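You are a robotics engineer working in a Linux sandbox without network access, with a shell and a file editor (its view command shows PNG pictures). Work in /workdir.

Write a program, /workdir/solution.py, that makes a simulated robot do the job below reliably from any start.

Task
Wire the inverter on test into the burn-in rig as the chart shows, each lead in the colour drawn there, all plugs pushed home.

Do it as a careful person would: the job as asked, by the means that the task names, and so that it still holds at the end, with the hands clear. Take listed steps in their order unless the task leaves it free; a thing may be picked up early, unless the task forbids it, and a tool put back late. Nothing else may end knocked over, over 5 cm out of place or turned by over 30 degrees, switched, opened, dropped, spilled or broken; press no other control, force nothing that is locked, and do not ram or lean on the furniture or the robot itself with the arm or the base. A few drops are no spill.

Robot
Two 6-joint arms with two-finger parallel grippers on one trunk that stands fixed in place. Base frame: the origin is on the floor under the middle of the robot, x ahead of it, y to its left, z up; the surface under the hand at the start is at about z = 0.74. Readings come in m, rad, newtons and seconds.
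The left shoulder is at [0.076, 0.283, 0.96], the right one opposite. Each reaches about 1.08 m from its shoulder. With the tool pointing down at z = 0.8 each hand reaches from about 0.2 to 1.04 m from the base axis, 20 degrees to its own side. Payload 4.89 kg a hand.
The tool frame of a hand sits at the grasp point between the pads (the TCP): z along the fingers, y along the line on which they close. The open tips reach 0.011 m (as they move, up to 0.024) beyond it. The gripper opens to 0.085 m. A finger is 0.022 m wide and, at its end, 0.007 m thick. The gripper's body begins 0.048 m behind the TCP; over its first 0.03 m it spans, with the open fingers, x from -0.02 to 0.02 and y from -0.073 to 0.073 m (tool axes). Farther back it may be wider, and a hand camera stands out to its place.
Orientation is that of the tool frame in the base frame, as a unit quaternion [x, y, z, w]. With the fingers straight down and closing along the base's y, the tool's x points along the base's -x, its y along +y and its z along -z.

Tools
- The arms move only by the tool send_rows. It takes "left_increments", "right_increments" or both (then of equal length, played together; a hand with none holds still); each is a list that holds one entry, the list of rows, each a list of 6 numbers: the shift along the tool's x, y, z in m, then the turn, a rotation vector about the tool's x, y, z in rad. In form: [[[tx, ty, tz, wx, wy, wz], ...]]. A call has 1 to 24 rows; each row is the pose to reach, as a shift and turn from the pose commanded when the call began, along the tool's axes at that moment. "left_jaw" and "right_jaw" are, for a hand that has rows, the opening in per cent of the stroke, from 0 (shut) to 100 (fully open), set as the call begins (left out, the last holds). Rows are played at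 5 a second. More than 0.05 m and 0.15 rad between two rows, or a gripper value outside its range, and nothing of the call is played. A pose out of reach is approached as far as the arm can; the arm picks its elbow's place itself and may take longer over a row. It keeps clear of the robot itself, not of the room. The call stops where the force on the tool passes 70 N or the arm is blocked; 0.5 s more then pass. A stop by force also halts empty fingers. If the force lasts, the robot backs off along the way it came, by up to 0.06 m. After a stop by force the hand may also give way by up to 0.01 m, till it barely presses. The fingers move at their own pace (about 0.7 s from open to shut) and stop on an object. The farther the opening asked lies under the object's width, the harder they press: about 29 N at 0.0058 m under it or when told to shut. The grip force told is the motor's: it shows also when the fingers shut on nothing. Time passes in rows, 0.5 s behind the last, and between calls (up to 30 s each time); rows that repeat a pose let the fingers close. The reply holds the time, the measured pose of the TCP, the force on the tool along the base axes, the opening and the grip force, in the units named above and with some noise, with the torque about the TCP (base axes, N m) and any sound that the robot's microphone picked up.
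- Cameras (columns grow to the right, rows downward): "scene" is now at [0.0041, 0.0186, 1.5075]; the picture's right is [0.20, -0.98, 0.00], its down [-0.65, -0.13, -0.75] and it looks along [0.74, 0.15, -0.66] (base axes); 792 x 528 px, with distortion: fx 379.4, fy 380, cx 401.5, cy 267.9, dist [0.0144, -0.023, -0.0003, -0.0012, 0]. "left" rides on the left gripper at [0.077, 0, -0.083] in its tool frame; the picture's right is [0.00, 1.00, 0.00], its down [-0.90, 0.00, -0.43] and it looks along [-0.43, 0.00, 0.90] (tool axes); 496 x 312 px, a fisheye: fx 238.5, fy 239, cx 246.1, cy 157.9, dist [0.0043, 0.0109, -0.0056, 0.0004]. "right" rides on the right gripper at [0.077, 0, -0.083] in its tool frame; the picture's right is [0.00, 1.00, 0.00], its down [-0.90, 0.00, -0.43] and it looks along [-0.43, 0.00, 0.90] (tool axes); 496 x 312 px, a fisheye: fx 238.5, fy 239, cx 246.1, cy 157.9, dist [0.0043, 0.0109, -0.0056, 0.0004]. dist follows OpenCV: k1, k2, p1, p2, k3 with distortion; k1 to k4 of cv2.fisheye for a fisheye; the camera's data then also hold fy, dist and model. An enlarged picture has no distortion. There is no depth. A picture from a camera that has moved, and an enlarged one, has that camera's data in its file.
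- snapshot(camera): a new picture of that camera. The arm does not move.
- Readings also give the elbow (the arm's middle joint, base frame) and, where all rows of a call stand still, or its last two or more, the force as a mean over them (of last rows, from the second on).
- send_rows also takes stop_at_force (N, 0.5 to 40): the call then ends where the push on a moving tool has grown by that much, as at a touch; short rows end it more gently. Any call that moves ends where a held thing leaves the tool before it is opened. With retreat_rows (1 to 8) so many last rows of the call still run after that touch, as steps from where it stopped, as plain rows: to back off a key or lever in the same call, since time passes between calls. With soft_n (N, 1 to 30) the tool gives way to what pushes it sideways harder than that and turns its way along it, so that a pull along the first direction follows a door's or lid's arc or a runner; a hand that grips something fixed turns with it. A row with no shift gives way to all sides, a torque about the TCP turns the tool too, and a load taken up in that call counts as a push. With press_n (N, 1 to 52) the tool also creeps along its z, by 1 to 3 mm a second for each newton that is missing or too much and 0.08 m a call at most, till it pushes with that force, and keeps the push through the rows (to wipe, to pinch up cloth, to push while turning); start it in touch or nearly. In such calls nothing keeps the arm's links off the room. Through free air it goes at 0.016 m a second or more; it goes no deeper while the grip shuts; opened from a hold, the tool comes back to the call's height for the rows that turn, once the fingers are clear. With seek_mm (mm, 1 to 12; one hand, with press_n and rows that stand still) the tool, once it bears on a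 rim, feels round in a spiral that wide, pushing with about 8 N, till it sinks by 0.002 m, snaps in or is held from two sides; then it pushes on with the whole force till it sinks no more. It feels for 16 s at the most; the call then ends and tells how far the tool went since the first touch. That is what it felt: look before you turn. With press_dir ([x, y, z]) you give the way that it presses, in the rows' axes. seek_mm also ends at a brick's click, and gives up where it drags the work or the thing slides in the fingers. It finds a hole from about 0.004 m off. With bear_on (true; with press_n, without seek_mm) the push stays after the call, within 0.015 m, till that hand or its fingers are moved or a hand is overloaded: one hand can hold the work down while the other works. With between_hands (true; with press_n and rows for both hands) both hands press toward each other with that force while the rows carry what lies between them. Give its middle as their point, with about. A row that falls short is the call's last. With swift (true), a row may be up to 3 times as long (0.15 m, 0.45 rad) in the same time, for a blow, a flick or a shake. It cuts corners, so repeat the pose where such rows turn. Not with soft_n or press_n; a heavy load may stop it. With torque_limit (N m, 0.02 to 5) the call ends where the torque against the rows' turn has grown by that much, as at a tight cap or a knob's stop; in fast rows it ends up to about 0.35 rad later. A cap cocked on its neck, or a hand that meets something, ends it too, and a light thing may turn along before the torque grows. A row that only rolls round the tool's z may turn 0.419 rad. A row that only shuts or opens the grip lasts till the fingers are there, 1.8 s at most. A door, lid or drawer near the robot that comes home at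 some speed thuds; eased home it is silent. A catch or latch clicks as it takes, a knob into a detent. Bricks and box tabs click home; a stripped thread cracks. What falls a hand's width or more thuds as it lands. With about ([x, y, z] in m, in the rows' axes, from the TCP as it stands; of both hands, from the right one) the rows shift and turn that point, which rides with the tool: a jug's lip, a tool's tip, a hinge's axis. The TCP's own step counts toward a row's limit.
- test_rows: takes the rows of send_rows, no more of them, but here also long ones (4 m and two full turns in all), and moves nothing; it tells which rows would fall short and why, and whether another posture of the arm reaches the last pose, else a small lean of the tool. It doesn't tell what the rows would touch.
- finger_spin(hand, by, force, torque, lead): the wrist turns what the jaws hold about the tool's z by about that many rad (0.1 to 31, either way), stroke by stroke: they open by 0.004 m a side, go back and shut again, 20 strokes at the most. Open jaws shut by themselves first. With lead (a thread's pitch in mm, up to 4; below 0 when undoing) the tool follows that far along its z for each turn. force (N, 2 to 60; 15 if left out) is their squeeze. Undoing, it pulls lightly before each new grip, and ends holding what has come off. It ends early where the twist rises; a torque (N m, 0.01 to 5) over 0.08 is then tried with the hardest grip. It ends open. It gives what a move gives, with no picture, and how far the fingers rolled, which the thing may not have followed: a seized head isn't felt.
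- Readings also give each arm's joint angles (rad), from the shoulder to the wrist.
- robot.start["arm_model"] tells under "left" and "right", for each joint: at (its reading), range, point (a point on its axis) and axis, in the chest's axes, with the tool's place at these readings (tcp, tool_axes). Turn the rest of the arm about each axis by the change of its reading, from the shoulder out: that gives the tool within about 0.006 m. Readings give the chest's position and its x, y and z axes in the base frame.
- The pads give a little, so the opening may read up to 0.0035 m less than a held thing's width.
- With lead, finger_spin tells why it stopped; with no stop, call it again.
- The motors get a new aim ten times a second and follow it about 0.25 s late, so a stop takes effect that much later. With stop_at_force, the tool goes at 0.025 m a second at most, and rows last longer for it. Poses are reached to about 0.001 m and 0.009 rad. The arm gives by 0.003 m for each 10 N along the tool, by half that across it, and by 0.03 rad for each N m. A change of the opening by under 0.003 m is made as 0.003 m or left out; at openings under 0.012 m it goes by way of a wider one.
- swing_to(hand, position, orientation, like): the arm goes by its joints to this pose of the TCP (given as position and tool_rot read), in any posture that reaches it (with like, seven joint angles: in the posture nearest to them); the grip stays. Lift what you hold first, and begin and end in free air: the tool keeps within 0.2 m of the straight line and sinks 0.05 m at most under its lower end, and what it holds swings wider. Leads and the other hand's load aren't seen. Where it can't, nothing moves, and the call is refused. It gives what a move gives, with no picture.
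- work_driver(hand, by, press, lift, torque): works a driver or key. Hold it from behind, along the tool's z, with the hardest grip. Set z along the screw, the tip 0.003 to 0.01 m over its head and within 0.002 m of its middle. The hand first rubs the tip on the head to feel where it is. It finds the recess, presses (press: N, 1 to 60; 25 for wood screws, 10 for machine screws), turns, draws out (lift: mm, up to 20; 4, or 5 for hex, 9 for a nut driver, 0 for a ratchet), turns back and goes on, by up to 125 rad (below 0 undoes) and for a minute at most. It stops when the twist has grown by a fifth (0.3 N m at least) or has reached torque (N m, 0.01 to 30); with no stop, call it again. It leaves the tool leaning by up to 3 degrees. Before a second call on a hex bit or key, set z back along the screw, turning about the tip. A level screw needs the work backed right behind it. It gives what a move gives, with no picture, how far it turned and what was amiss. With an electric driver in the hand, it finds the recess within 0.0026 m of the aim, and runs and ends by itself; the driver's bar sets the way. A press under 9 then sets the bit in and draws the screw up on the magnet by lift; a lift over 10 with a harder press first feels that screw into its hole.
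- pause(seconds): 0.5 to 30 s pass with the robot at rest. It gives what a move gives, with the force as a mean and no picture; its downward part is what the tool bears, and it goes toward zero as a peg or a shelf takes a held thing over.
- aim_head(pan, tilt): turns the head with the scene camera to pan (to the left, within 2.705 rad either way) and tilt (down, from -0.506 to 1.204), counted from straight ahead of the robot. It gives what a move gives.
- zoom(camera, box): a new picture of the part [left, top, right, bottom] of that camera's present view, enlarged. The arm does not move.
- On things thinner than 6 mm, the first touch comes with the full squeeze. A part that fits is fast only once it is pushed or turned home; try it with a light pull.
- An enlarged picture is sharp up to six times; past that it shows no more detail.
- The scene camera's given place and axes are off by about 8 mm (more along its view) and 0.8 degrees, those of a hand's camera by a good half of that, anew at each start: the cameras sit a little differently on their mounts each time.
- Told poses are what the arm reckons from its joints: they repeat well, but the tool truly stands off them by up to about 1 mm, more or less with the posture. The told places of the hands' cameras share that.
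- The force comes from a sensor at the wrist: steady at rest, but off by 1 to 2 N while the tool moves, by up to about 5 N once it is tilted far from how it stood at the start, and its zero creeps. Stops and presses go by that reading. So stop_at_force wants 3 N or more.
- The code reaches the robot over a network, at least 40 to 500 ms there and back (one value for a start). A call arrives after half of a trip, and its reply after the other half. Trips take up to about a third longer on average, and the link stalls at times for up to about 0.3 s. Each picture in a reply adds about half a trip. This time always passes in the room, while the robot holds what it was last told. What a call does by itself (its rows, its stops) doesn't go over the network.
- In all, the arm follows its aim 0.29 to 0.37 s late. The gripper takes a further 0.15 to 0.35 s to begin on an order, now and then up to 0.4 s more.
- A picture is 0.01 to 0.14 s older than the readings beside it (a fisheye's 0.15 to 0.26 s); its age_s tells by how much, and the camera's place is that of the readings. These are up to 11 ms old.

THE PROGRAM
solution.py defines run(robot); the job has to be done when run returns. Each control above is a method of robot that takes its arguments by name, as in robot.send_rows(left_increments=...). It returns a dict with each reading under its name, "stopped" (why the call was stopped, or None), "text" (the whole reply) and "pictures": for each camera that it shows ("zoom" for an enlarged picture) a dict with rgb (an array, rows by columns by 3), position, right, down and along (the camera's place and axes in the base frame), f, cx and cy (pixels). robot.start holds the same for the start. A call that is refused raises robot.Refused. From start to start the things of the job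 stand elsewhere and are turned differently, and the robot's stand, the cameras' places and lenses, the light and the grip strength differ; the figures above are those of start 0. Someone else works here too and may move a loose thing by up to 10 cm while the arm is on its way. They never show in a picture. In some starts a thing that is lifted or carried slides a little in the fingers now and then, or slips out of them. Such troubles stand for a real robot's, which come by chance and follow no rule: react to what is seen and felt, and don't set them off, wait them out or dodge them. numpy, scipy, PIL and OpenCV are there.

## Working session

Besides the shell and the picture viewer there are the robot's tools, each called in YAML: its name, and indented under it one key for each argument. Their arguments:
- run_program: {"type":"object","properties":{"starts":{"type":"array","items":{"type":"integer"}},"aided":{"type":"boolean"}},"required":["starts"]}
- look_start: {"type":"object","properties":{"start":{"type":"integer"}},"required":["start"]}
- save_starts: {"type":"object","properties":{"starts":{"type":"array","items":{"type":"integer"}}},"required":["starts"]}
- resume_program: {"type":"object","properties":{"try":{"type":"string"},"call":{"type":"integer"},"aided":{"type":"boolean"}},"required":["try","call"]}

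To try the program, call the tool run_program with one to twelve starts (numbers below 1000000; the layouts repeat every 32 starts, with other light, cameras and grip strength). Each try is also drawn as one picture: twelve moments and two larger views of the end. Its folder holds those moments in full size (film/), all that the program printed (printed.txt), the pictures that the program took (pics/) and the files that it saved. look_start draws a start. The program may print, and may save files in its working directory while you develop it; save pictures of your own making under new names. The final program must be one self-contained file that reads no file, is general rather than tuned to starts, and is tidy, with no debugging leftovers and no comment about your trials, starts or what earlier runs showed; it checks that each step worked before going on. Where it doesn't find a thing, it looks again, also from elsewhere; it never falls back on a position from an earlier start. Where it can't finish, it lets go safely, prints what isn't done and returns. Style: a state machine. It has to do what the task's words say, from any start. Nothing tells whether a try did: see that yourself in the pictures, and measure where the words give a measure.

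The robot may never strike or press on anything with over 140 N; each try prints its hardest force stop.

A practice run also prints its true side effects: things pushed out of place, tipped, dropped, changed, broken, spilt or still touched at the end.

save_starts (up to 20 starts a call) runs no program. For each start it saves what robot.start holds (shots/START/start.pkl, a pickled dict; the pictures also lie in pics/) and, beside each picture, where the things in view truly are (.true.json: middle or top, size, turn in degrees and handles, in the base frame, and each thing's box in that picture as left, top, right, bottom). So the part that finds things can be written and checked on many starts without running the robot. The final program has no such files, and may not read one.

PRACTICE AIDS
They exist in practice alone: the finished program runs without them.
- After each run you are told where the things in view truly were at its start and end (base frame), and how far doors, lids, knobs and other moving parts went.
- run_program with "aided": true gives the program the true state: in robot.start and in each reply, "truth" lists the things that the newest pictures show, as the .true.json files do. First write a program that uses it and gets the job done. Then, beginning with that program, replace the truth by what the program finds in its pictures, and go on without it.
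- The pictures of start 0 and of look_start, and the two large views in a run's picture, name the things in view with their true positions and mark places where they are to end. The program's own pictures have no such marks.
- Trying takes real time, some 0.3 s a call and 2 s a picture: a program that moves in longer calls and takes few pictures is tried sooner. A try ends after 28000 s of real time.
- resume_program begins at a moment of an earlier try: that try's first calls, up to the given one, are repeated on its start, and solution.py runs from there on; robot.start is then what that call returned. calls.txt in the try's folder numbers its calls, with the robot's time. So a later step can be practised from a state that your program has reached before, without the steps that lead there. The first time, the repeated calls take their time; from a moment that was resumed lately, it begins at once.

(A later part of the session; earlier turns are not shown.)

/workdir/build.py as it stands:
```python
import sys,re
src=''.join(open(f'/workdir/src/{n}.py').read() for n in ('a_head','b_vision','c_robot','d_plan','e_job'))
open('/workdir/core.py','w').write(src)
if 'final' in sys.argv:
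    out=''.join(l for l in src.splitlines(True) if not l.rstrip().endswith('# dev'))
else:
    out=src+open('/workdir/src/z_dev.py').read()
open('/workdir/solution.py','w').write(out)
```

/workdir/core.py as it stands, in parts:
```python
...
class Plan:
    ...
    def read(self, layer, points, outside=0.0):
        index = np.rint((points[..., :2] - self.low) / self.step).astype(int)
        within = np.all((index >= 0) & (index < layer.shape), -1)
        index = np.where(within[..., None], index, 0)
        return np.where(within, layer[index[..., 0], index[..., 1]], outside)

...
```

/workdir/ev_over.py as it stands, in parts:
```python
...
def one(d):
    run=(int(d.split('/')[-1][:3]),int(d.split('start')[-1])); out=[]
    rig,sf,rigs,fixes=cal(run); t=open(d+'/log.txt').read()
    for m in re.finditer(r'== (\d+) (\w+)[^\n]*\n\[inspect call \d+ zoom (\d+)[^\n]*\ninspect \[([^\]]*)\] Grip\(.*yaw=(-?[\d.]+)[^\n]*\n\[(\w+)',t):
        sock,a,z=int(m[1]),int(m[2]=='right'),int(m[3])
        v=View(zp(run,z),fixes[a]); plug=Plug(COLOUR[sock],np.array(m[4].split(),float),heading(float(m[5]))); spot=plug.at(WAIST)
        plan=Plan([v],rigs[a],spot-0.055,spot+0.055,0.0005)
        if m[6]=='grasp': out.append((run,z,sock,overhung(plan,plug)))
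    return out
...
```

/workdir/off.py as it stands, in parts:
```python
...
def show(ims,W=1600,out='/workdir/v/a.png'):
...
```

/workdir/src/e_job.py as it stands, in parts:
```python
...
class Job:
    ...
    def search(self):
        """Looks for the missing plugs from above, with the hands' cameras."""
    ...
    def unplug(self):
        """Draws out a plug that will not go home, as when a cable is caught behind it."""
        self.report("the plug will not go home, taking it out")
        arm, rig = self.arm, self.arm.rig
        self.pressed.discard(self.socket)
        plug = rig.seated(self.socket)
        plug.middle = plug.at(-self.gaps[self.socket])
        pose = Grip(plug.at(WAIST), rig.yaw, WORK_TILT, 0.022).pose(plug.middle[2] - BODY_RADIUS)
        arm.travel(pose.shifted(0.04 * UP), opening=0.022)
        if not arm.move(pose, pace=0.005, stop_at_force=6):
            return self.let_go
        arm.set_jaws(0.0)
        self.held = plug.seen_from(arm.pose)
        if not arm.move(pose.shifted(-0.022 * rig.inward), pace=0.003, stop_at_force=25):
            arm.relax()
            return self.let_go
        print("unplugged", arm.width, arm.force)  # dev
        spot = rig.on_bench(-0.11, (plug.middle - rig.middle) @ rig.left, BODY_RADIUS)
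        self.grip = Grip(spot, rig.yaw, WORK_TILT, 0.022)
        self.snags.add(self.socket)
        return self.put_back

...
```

resume_program:
  try: "021_start31"
  call: 207

```text
start 31: the program ran to its end; ended at 827 s after 199 calls; force stops 0; side effects: none; picture: runs/022_start31/film.png
truly, at the start (base frame, m): red test lead middle [0.654, 0.324, 0.744]; red banana plug middle [0.761, 0.383, 0.746], turned -75.0 degrees; red banana plug middle [0.76, 0.319, 0.746], turned -75.0 degrees; black test lead middle [0.644, 0.229, 0.744]; black banana plug middle [0.748, 0.241, 0.746], turned -105.0 degrees; black banana plug middle [0.755, 0.176, 0.746], turned -101.0 degrees; red test lead middle [0.707, 0.135, 0.743]; red banana plug middle [0.823, 0.124, 0.746], turned -115.0 degrees; red banana plug middle [0.796, 0.066, 0.746], turned -115.0 degrees; brown test lead middle [0.719, -0.13, 0.744]; brown banana plug middle [0.832, -0.149, 0.746], turned -115.0 degrees; brown banana plug middle [0.804, -0.206, 0.746], turned -116.0 degrees; blue test lead middle [0.69, -0.039, 0.744]; blue banana plug middle [0.802, 0.005, 0.746], turned -84.0 degrees; blue banana plug middle [0.797, -0.06, 0.746], turned -82.0 degrees; green test lead middle [0.649, -0.339, 0.743]
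truly, at the end (base frame, m): red test lead middle [0.766, 0.247, 0.761]; red banana plug middle [0.871, 0.324, 0.782], turned -90.0 degrees; red banana plug middle [0.871, 0.183, 0.782], turned -90.0 degrees; black test lead middle [0.773, 0.168, 0.766]; black banana plug middle [0.871, 0.274, 0.782], turned -90.0 degrees; black banana plug middle [0.871, 0.061, 0.782], turned -90.0 degrees; red test lead middle [0.765, 0.07, 0.761]; red banana plug middle [0.871, 0.135, 0.782], turned -90.0 degrees; red banana plug middle [0.871, 0.015, 0.782], turned -90.0 degrees; brown test lead middle [0.769, -0.136, 0.76]; brown banana plug middle [0.871, -0.051, 0.782], turned -90.0 degrees; brown banana plug middle [0.871, -0.221, 0.782], turned -90.0 degrees; blue test lead middle [0.768, -0.184, 0.763]; blue banana plug middle [0.871, -0.097, 0.782], turned -90.0 degrees; blue banana plug middle [0.871, -0.271, 0.782], turned -90.0 degrees; green test lead middle [0.769, -0.232, 0.761]
197 826.5 All six leads are in.
gaps [0.6, 0.8, 0.7, 1.4, 1.0, 1.0, 1.0, 0.6, 0.8, 0.5, 1.8, 0.5] real 643
```

resume_program:
  try: "021_start31"
  call: 246

```text
start 31: the program ran to its end; ended at 1177 s after 294 calls; force stops 0; side effects: none; picture: runs/023_start31/film.png
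truly, at the start (base frame, m): red test lead middle [0.654, 0.324, 0.744]; red banana plug middle [0.761, 0.383, 0.746], turned -75.0 degrees; red banana plug middle [0.76, 0.319, 0.746], turned -75.0 degrees; black test lead middle [0.644, 0.229, 0.744]; black banana plug middle [0.748, 0.241, 0.746], turned -105.0 degrees; black banana plug middle [0.755, 0.176, 0.746], turned -101.0 degrees; red test lead middle [0.707, 0.135, 0.743]; red banana plug middle [0.823, 0.124, 0.746], turned -115.0 degrees; red banana plug middle [0.796, 0.066, 0.746], turned -115.0 degrees; brown test lead middle [0.719, -0.13, 0.744]; brown banana plug middle [0.832, -0.149, 0.746], turned -115.0 degrees; brown banana plug middle [0.804, -0.206, 0.746], turned -116.0 degrees; blue test lead middle [0.69, -0.039, 0.744]; blue banana plug middle [0.802, 0.005, 0.746], turned -84.0 degrees; blue banana plug middle [0.797, -0.06, 0.746], turned -82.0 degrees; green test lead middle [0.649, -0.339, 0.743]
truly, at the end (base frame, m): red test lead middle [0.801, 0.215, 0.777]; red banana plug middle [0.871, 0.324, 0.782], turned -89.0 degrees; red banana plug middle [0.871, 0.183, 0.782], turned -90.0 degrees; black test lead middle [0.781, 0.178, 0.763]; black banana plug middle [0.871, 0.274, 0.782], turned -90.0 degrees; black banana plug middle [0.871, 0.061, 0.782], turned -90.0 degrees; red test lead middle [0.765, 0.07, 0.761]; red banana plug middle [0.871, 0.135, 0.782], turned -90.0 degrees; red banana plug middle [0.871, 0.015, 0.782], turned -90.0 degrees; brown test lead middle [0.769, -0.136, 0.76]; brown banana plug middle [0.871, -0.051, 0.782], turned -90.0 degrees; brown banana plug middle [0.871, -0.221, 0.782], turned -90.0 degrees; blue test lead middle [0.846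, -0.207, 0.807]; blue banana plug middle [0.871, -0.097, 0.782], turned -90.0 degrees; blue banana plug middle [0.871, -0.271, 0.782], turned -90.0 degrees; green test lead middle [0.769, -0.232, 0.762]
5 534.4 load N: the plug will not go home, taking it out
16 557.9 load N: the plug is not quite home
37 594.6 load N: the plug will not go home, taking it out
53 655.1 load N: no room to grip the plug, drawing it clear
206 972.6 ammeter IN: no room to grip the plug, drawing it clear
250 1075.0 ammeter IN: no room to grip the plug, drawing it clear
292 1175.8 All six leads are in.
gaps [0.8, 0.9, -0.2, 0.8, 0.8, 0.9, 0.8, 0.7, 0.6, 0.6, 0.1, 0.4] real 1062
```

```bash
cd /workdir; sed -n 1,30p runs/022_start31/log.txt | cut -c1-200; echo ......; sed -n 1,90p runs/023_start31/log.txt | cut -c1-200
```

```text
[survey call 1 zoom 0 t 0 real 3]
filled {6: 0.7, 7: 0.6, 8: 0.6, 9: 0.5, 11: 0.5}
   loose black [(([0.748, 0.241]), -15, 0.97), (([0.754, 0.175]), -11, 0.97), (([0.697, 0.181]), -6, 0.4)]
[choose call 5 zoom 3 t 456.3 real 13]
links [  41. -100. -100. -100. -100.   42.] [  41. -100. -100. -100. -100.   42.]
== 10 right [ 0.794  -0.0976  0.7465] 40 [(2.7, 0), (2.4, 2), (1.4, 3), (1.3, 5), (3.0, 1), (3.1, 4), (-3.0, 10)]
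[inspect call 5 zoom 3 t 456.3 real 14]
inspect [ 0.7934 -0.0989  0.7465] Grip(point=([ 0.7845, -0.1061,  0.7465]), yaw=0.6802, tilt=0.25, opening=0.018) 0.24 backing 0.03
[grasp call 8 zoom 4 t 466.7 real 24]
hover [ 0.0001 -0.0001  0.0003] 0.0 0.86 raised [ 0.     -0.0001  0.0004] -0.001 0.85
touch [-0.      0.0004  0.0001] True
[carry call 13 zoom 5 t 477.0 real 41]
[aim call 16 zoom 5 t 491.7 real 82]
held [1.7 0.4 0.5] [ 0.002 -0.021] 0.94 | slid [1.1 0.4 0.7] [ 0.003 -0.03 ] 0.88
[enter call 18 zoom 6 t 492.8 real 84]
enter 0.0083 [-5.4 -0.4 -0.2] False
[push call 22 zoom 6 t 500.6 real 101]
   drive [ 1.3 -0.4  0.2] [-9.9 -0.5  0.6] 0.012 False
   drive [ 4.3 -0.3  0.7] [-10.1  -0.8   1.5] 0.012 False
   drive [ 5.7 -0.2  0.4] [-14.7  -1.1   2.9] 0.012 True
   drive [ 5.7 -0.2  0.5] [-19.5  -1.6   3.9] 0.012 True
[let_go call 28 zoom 6 t 509.1 real 118]
[survey call 30 zoom 6 t 512.5 real 122]
filled {6: 0.8, 7: 0.7, 8: 0.7, 9: 0.6, 10: 1.4, 11: 0.4}
   loose black [(([0.748, 0.241]), -15, 0.97), (([0.754, 0.175]), -11, 0.97), (([0.702, 0.18 ]), -8, 0.31)]
[choose call 34 zoom 9 t 516.4 real 131]
links [  41. -100. -100. -100. -100.   41.] [  41. -100. -100. -100. -100.   42.]
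== 5 left [0.7957 0.0649 0.7465] -25 [(2.7, 0), (2.4, 2), (1.4, 3), (1.4, 5), (3.0, 1), (3.1, 4)]
[inspect call 34 zoom 9 t 516.4 real 132]
inspect [0.7953 0.0661 0.7466] Grip(point=([0.7872, 0.0699, 0.7466]), yaw=-0.4350, tilt=0.25, opening=0.022) 0.0 backing 0.0
......
[survey call 1 zoom 0 t 0 real 3]
   seated 9 -0.012 0.0005
   seated 10 -0.025 0.0037
filled {6: 0.7, 7: 0.6, 8: 0.6, 9: 0.5, 10: 3.7, 11: 0.3}
   loose black [(([0.748, 0.241]), -15, 0.95), (([0.754, 0.175]), -11, 0.95), (([0.725, 0.175]), -18, 0.31)]
[choose call 5 zoom 3 t 534.4 real 11]
[unplug call 5 zoom 3 t 534.4 real 11]
load N: the plug will not go home, taking it out
[let_go call 10 zoom 3 t 549.7 real 49]
[survey call 12 zoom 3 t 554.2 real 61]
   seated 10 -0.0395 0.0175
filled {6: 0.7, 7: 0.6, 8: 0.7, 9: 0.6, 10: 17.5, 11: 0.4}
   loose black [(([0.748, 0.241]), -15, 0.97), (([0.754, 0.175]), -11, 0.95), (([0.726, 0.175]), -20, 0.31)]
[choose call 16 zoom 6 t 557.9 real 69]
[reach_back call 16 zoom 6 t 557.9 real 69]
load N: the plug is not quite home
[press_home call 17 zoom 6 t 564.6 real 74]
relief 0.006
   drive [-0.1 -0.4 -0.8] [-8.3 -0.7 -0.5] 0.006 False
   drive [ 0.  -0.3 -0.5] [-15.7  -1.2  -2.1] 0.006 False
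   drive [-0.  -0.2 -0.6] [-22.6  -1.5  -1.5] 0.006 False
   drive [ 0.1 -0.2 -0.4] [-30.2  -0.2  -1.8] 0.006 False
   drive [ 0.1 -0.3 -0.4] [-39.9  -0.2  -1.5] 0.006 False
   drive [ 2.2 -0.1 -0.3] [-42.4  -0.4  -2.3] 0.0064 False
   drive [11.5 -0.2  4.3] [-26.7   0.    0.7] 0.0072 False
   drive [12.   0.5  3.8] [-34.4   0.    8.2] 0.0072 False
   drive [14.1  0.3  2.7] [-39.2  -0.6  10.4] 0.0076 False
   drive [14.9  0.3  2.3] [-45.2   0.4   8.8] 0.0076 False
[let_go call 31 zoom 6 t 587.0 real 118]
[survey call 33 zoom 6 t 591.0 real 130]
   seated 10 -0.025 0.0038
filled {6: 0.7, 7: 0.7, 8: 0.8, 9: 0.6, 10: 3.8, 11: 0.4}
   loose black [(([0.748, 0.241]), -15, 0.98), (([0.754, 0.175]), -11, 0.97), (([0.701, 0.181]), -8, 0.33)]
[choose call 37 zoom 9 t 594.6 real 138]
[unplug call 37 zoom 9 t 594.6 real 138]
load N: the plug will not go home, taking it out
    40 STOPPED stopped in row 3 (right hand): the held thing left the tool; the commanded pose is now the measured one
unplugged 0.0024 [-0.3  0.7  3.7]
[put_back call 41 zoom 9 t 608.7 real 168]
[withdraw call 43 zoom 9 t 616.5 real 195]
[survey call 47 zoom 9 t 645.4 real 224]
filled {6: 0.9, 7: 0.6, 8: 0.7, 9: 0.8, 11: 0.4}
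   loose black [(([0.748, 0.24 ]), -15, 0.95), (([0.754, 0.175]), -11, 0.95), (([0.726, 0.175]), -18, 0.31)]
   loose blue [(([ 0.795, -0.273]), 3, 0.67)]
[choose call 50 zoom 12 t 645.4 real 229]
links [  41. -100. -100. -100. -100.   42.] [  41. -100. -100. -100. -100.   42.]
== 10 right [ 0.7952 -0.2731  0.7465] 3 [(2.7, 0), (2.4, 2), (1.4, 3), (1.3, 5), (3.0, 1), (3.1, 4), (-2.9, 10)]
[inspect call 50 zoom 12 t 645.4 real 230]
inspect [ 0.7922 -0.2716  0.7465] Grip(point=([ 0.7881, -0.2705,  0.7465]), yaw=0.1022, tilt=0.25, opening=0.022) 1.76 backing 0.03
[draw_clear call 53 zoom 13 t 655.1 real 238]
load N: no room to grip the plug, drawing it clear
shift plan 4.82 Grip(point=([ 0.7574, -0.2501,  0.7465]), yaw=-0.2954, tilt=0.0, opening=0.018) Grip(point=([ 0.6374, -0.1601,  0.7465]), yaw=-0.3961, tilt=0.0, opening=0.018)
touch [-0.0001  0.0002 -0.0001] True
cable 0.002
drawn [-0.0002 -0.0006  0.0031] [-0.2 -0.1 -0.1] 0.002 False
[withdraw call 60 zoom 14 t 674.5 real 271]
[survey call 64 zoom 14 t 705.2 real 302]
filled {6: 0.8, 7: 0.9, 8: 0.7, 9: 0.8, 11: 0.3}
   loose black [(([0.748, 0.241]), -15, 0.98), (([0.754, 0.175]), -11, 0.97), (([0.725, 0.175]), -19, 0.29)]
   loose blue [(([ 0.661, -0.201]), -94, 1.0), (([ 0.721, -0.216]), -64, 0.45)]
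[choose call 67 zoom 17 t 705.2 real 308]
links [  41. -100. -100. -100. -100.   42.] [  41. -100. -100. -100. -100.   42.]
== 10 right [ 0.6605 -0.2012  0.7465] -94 [(2.7, 0), (2.4, 2), (1.4, 3), (1.3, 5), (3.0, 1), (3.1, 4), (-2.8, 10)]
[inspect call 67 zoom 17 t 705.2 real 309]
inspect [ 0.6625 -0.2012  0.7465] Grip(point=([ 0.6632, -0.1922,  0.7465]), yaw=-1.6440, tilt=0.25, opening=0.022) 0.0 backing 0.0
[grasp call 70 zoom 18 t 715.2 real 316]
hover [-0.0009  0.0001 -0.0003] 0.004 0.6 raised [-0.0008  0.0004  0.0007] -0.074 0.65
touch [-0.0002 -0.0005  0.0001] True
[carry call 75 zoom 19 t 727.0 real 326]
[aim call 78 zoom 19 t 740.4 real 356]
held [0.3 0.2 0.3] [-0.006 -0.002] 0.94 | slid [0.2 0.2 0.3] [-0.006 -0.003] 0.94
[enter call 80 zoom 20 t 741.6 real 360]
enter 0.0093 [-2.6 -0.6  0.9] False
[push call 82 zoom 20 t 746.6 real 373]
   drive [1.7 0.2 0.4] [-6.7 -0.7 -0.1] 0.012 False
   drive [4.  0.3 0.2] [-8.3 -0.1 -0.5] 0.012 False
   drive [ 6.7 -0.1  0.1] [-8.3 -1.  -1.2] 0.0116 True
   drive [6.8 0.  0.3] [-15.4  -0.8  -0.8] 0.012 True
[let_go call 88 zoom 20 t 755.0 real 397]
[survey call 90 zoom 20 t 758.5 real 406]
   seated 8 -0.011 0.0006
filled {6: 1.1, 7: 0.9, 8: 0.6, 9: 0.7, 10: 0.2, 11: 0.3}
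   loose black [(([0.748, 0.241]), -15, 0.97), (([0.754, 0.175]), -11, 0.95), (([0.702, 0.18 ]), -8, 0.33)]
[choose call 94 zoom 23 t 762.4 real 416]
links [  41. -100. -100. -100. -100.   42.] [  41. -100. -100. -100. -100.   42.]
== 5 left [0.7956 0.065  0.7465] -25 [(2.7, 0), (2.4, 2), (1.4, 3), (1.3, 5), (3.0, 1), (3.1, 4)]
[inspect call 94 zoom 23 t 762.4 real 417]
inspect [0.7954 0.0661 0.7466] Grip(point=([0.7873, 0.0699, 0.7466]), yaw=-0.4340, tilt=0.25, opening=0.022) 0.0 backing 0.0
[grasp call 97 zoom 24 t 771.9 real 424]
hover [-0.0001  0.      0.0002] 0.003 0.96 raised [-0.0001  0.      0.0002] 0.008 0.97
```

View /workdir/runs/023_start31/film.png

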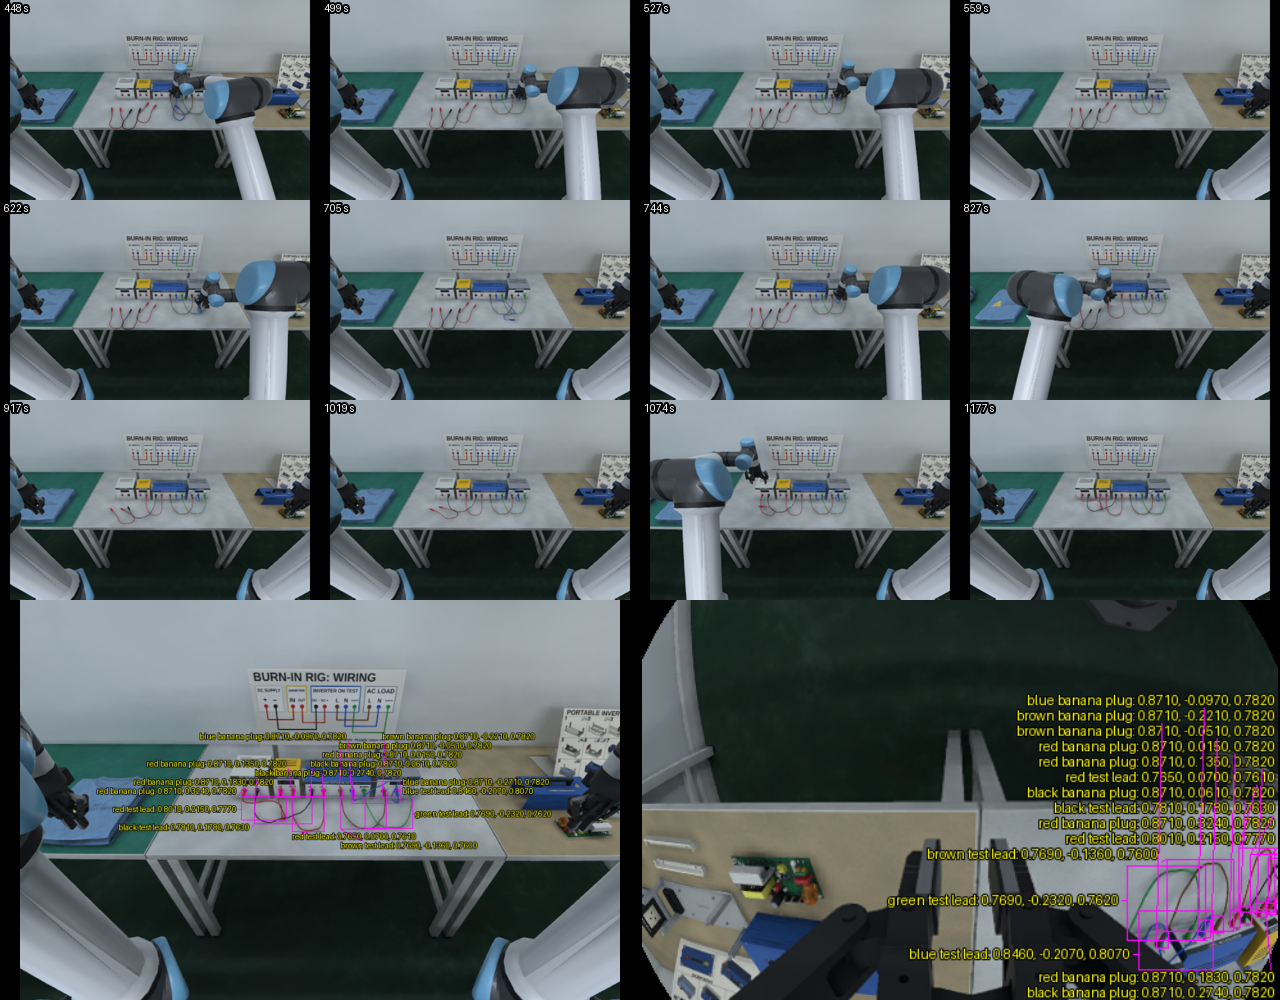

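```bash
cd /workdir && ls runs/023_start31/pics | head -30; python - <<'E'
from off import *
fs=sorted(glob.glob('/workdir/runs/023_start31/pics/*_zoom.png')); print(len(fs))
n=len(fs)
ims=[]
import re
t=open('/workdir/runs/023_start31/log.txt').read(); last=int(re.findall(r'zoom (\d+)',t)[-1]); off=n-last; print(off)
for k in (2,5,8,11,16,22):
    im=np.array(Image.open(fs[off+k]).convert('RGB'))[0:260,0:330]
    im=cv2.resize(im,None,fx=1.6,fy=1.6,interpolation=cv2.INTER_CUBIC); cv2.putText(im,str(k),(3,14),0,0.5,(255,255,0),1); ims.append(im)
show(ims)
E
grep -n "^25[0-9] \|^28[0-9] " runs/023_start31/calls.txt | cut -c1-160
```

```text
292_scene.json
292_scene.png
294_zoom.json
294_zoom.png
295_zoom.json
295_zoom.png
296_zoom.json
296_zoom.png
305_zoom.json
305_zoom.png
306_zoom.json
306_zoom.png
307_zoom.json
307_zoom.png
328_zoom.json
328_zoom.png
329_zoom.json
329_zoom.png
330_zoom.json
330_zoom.png
342_zoom.json
342_zoom.png
343_zoom.json
343_zoom.png
344_zoom.json
344_zoom.png
348_zoom.json
348_zoom.png
351_zoom.json
351_zoom.png
69
0
250:250 534.4 s send_rows
251:251 534.6 s zoom
252:252 534.9 s zoom
253:253 535.1 s zoom
254:254 541.6 s send_rows
255:255 544.2 s send_rows
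256:256 546.4 s send_rows
257:257 548.4 s send_rows
258:258 549.7 s send_rows
259:259 552.6 s send_rows
280:280 589.3 s send_rows
281:281 591.0 s send_rows
282:282 594.6 s send_rows
283:283 594.7 s zoom
284:284 595.0 s zoom
285:285 595.3 s zoom
286:286 601.5 s send_rows
287:287 604.2 s send_rows
288:288 606.3 s send_rows
289:289 608.7 s send_rows
```

View /workdir/v/a.png

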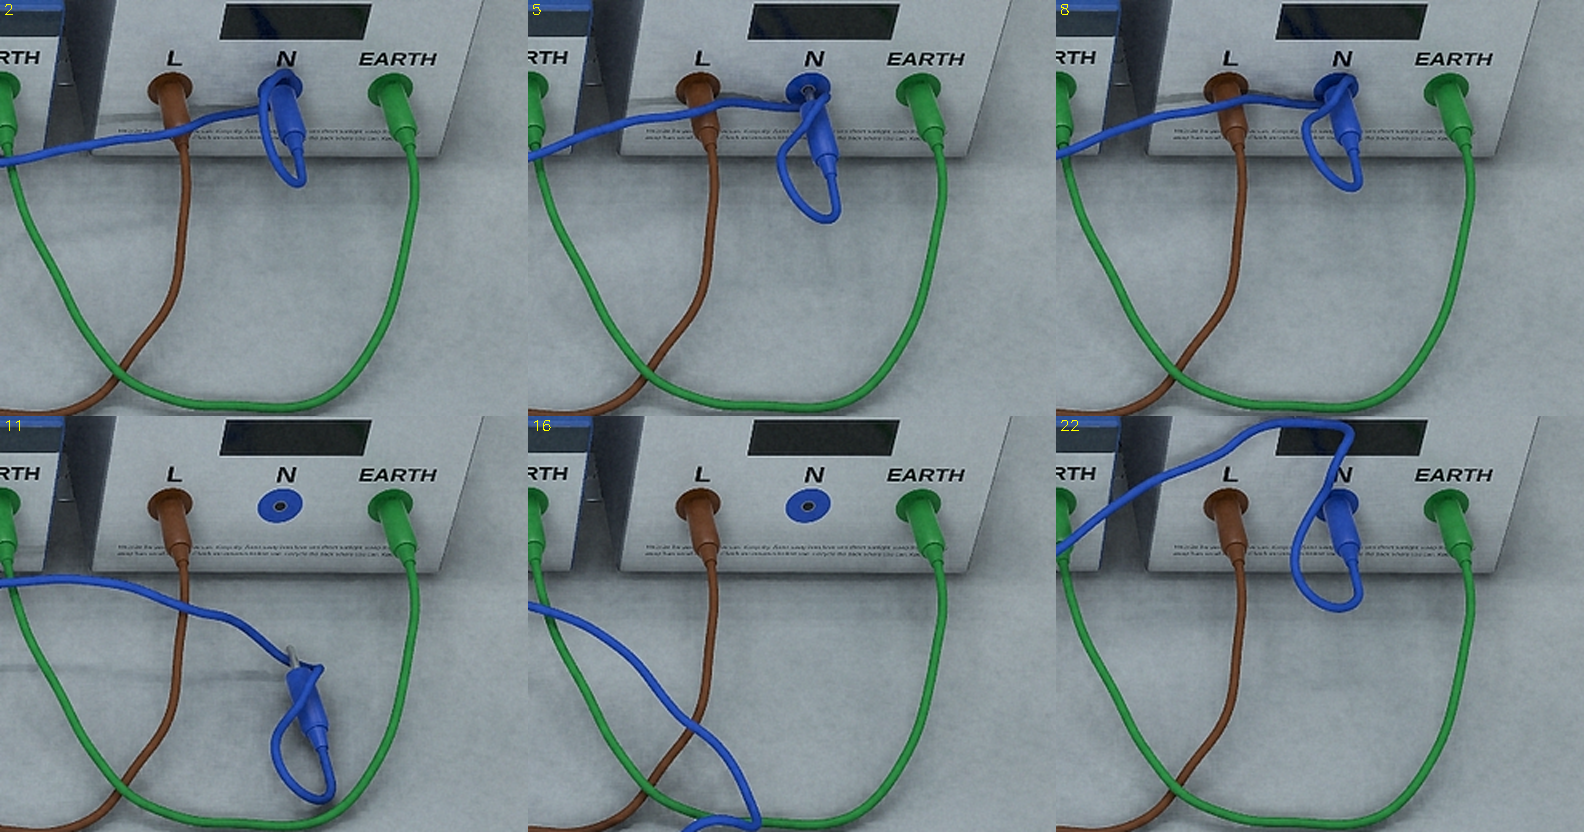

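```bash
cd /workdir && sed -i 's/pace=0.003, stop_at_force=25):/pace=0.003, stop_at_force=40):/' src/e_job.py && grep -n "stop_at_force=40" src/e_job.py && python build.py final && python - <<'E'
import ast,re
s=open('/workdir/solution.py').read(); t=ast.parse(s)
print(len(s.split('\n')),'lines; longest',max(map(len,s.split('\n'))))
print([l for l in s.split('\n') if re.search(r'# dev|open\(|pickle|truth|np\.load|workdir|start \d',l)])
print([l.strip() for l in s.split('\n') if 'print(' in l])
names=[n.name for n in ast.walk(t) if isinstance(n,(ast.FunctionDef,ast.ClassDef))]+[x.id for n in t.body if isinstance(n,ast.Assign) for x in ast.walk(n.targets[0]) if isinstance(x,ast.Name)]
print('unused',[n for n in names if len(re.findall(r'\b'+n+r'\b',s))<2])
E
python -m pyflakes solution.py 2>&1 | head; grep -n "#" solution.py; md5sum solution.py; cp solution.py final_a.py
```

```text
387:        if not arm.move(pose.shifted(-0.022 * rig.inward), pace=0.003, stop_at_force=40):
1445 lines; longest 109
[]
['print(f"The robot refused a call: {refusal}")', 'print(f"{NAME[self.socket]}: {what}")', 'print("The rig\'s sockets were not found.")', 'print(f"The {arm.name} hand\'s camera did not find the sockets.")', 'print("All six leads are in.")', 'print("Not plugged home:", ", ".join(undone))']
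unused []
python3.13: No module named pyflakes
18:# The rig.  Its twelve sockets, from left to right: name, colour, distance from the first.
38:# A lead.  Places along a plug count from its middle toward its pin.
43:# The hands.
57:# The job: how far a seated plug may seem to stand out if it was heard to snap in and if not,
58:# the pull that tells of a caught cable, and how many tries a socket may take.
162:# ---------------------------------------------------------------- pictures
220:# ---------------------------------------------------------------- the rig
361:# ---------------------------------------------------------------- plugs
620:# ---------------------------------------------------------------- the robot
786:# ---------------------------------------------------------------- grips
933:# ---------------------------------------------------------------- what to do next
1026:# ---------------------------------------------------------------- the job
1058:    # ---- finding the rig
1111:    # ---- finding the plugs
1185:    # ---- picking a plug up
1270:    # ---- putting it in
1431:    # ---- the end
debc7f1acc0b2384086a09109c98db85  solution.py
```

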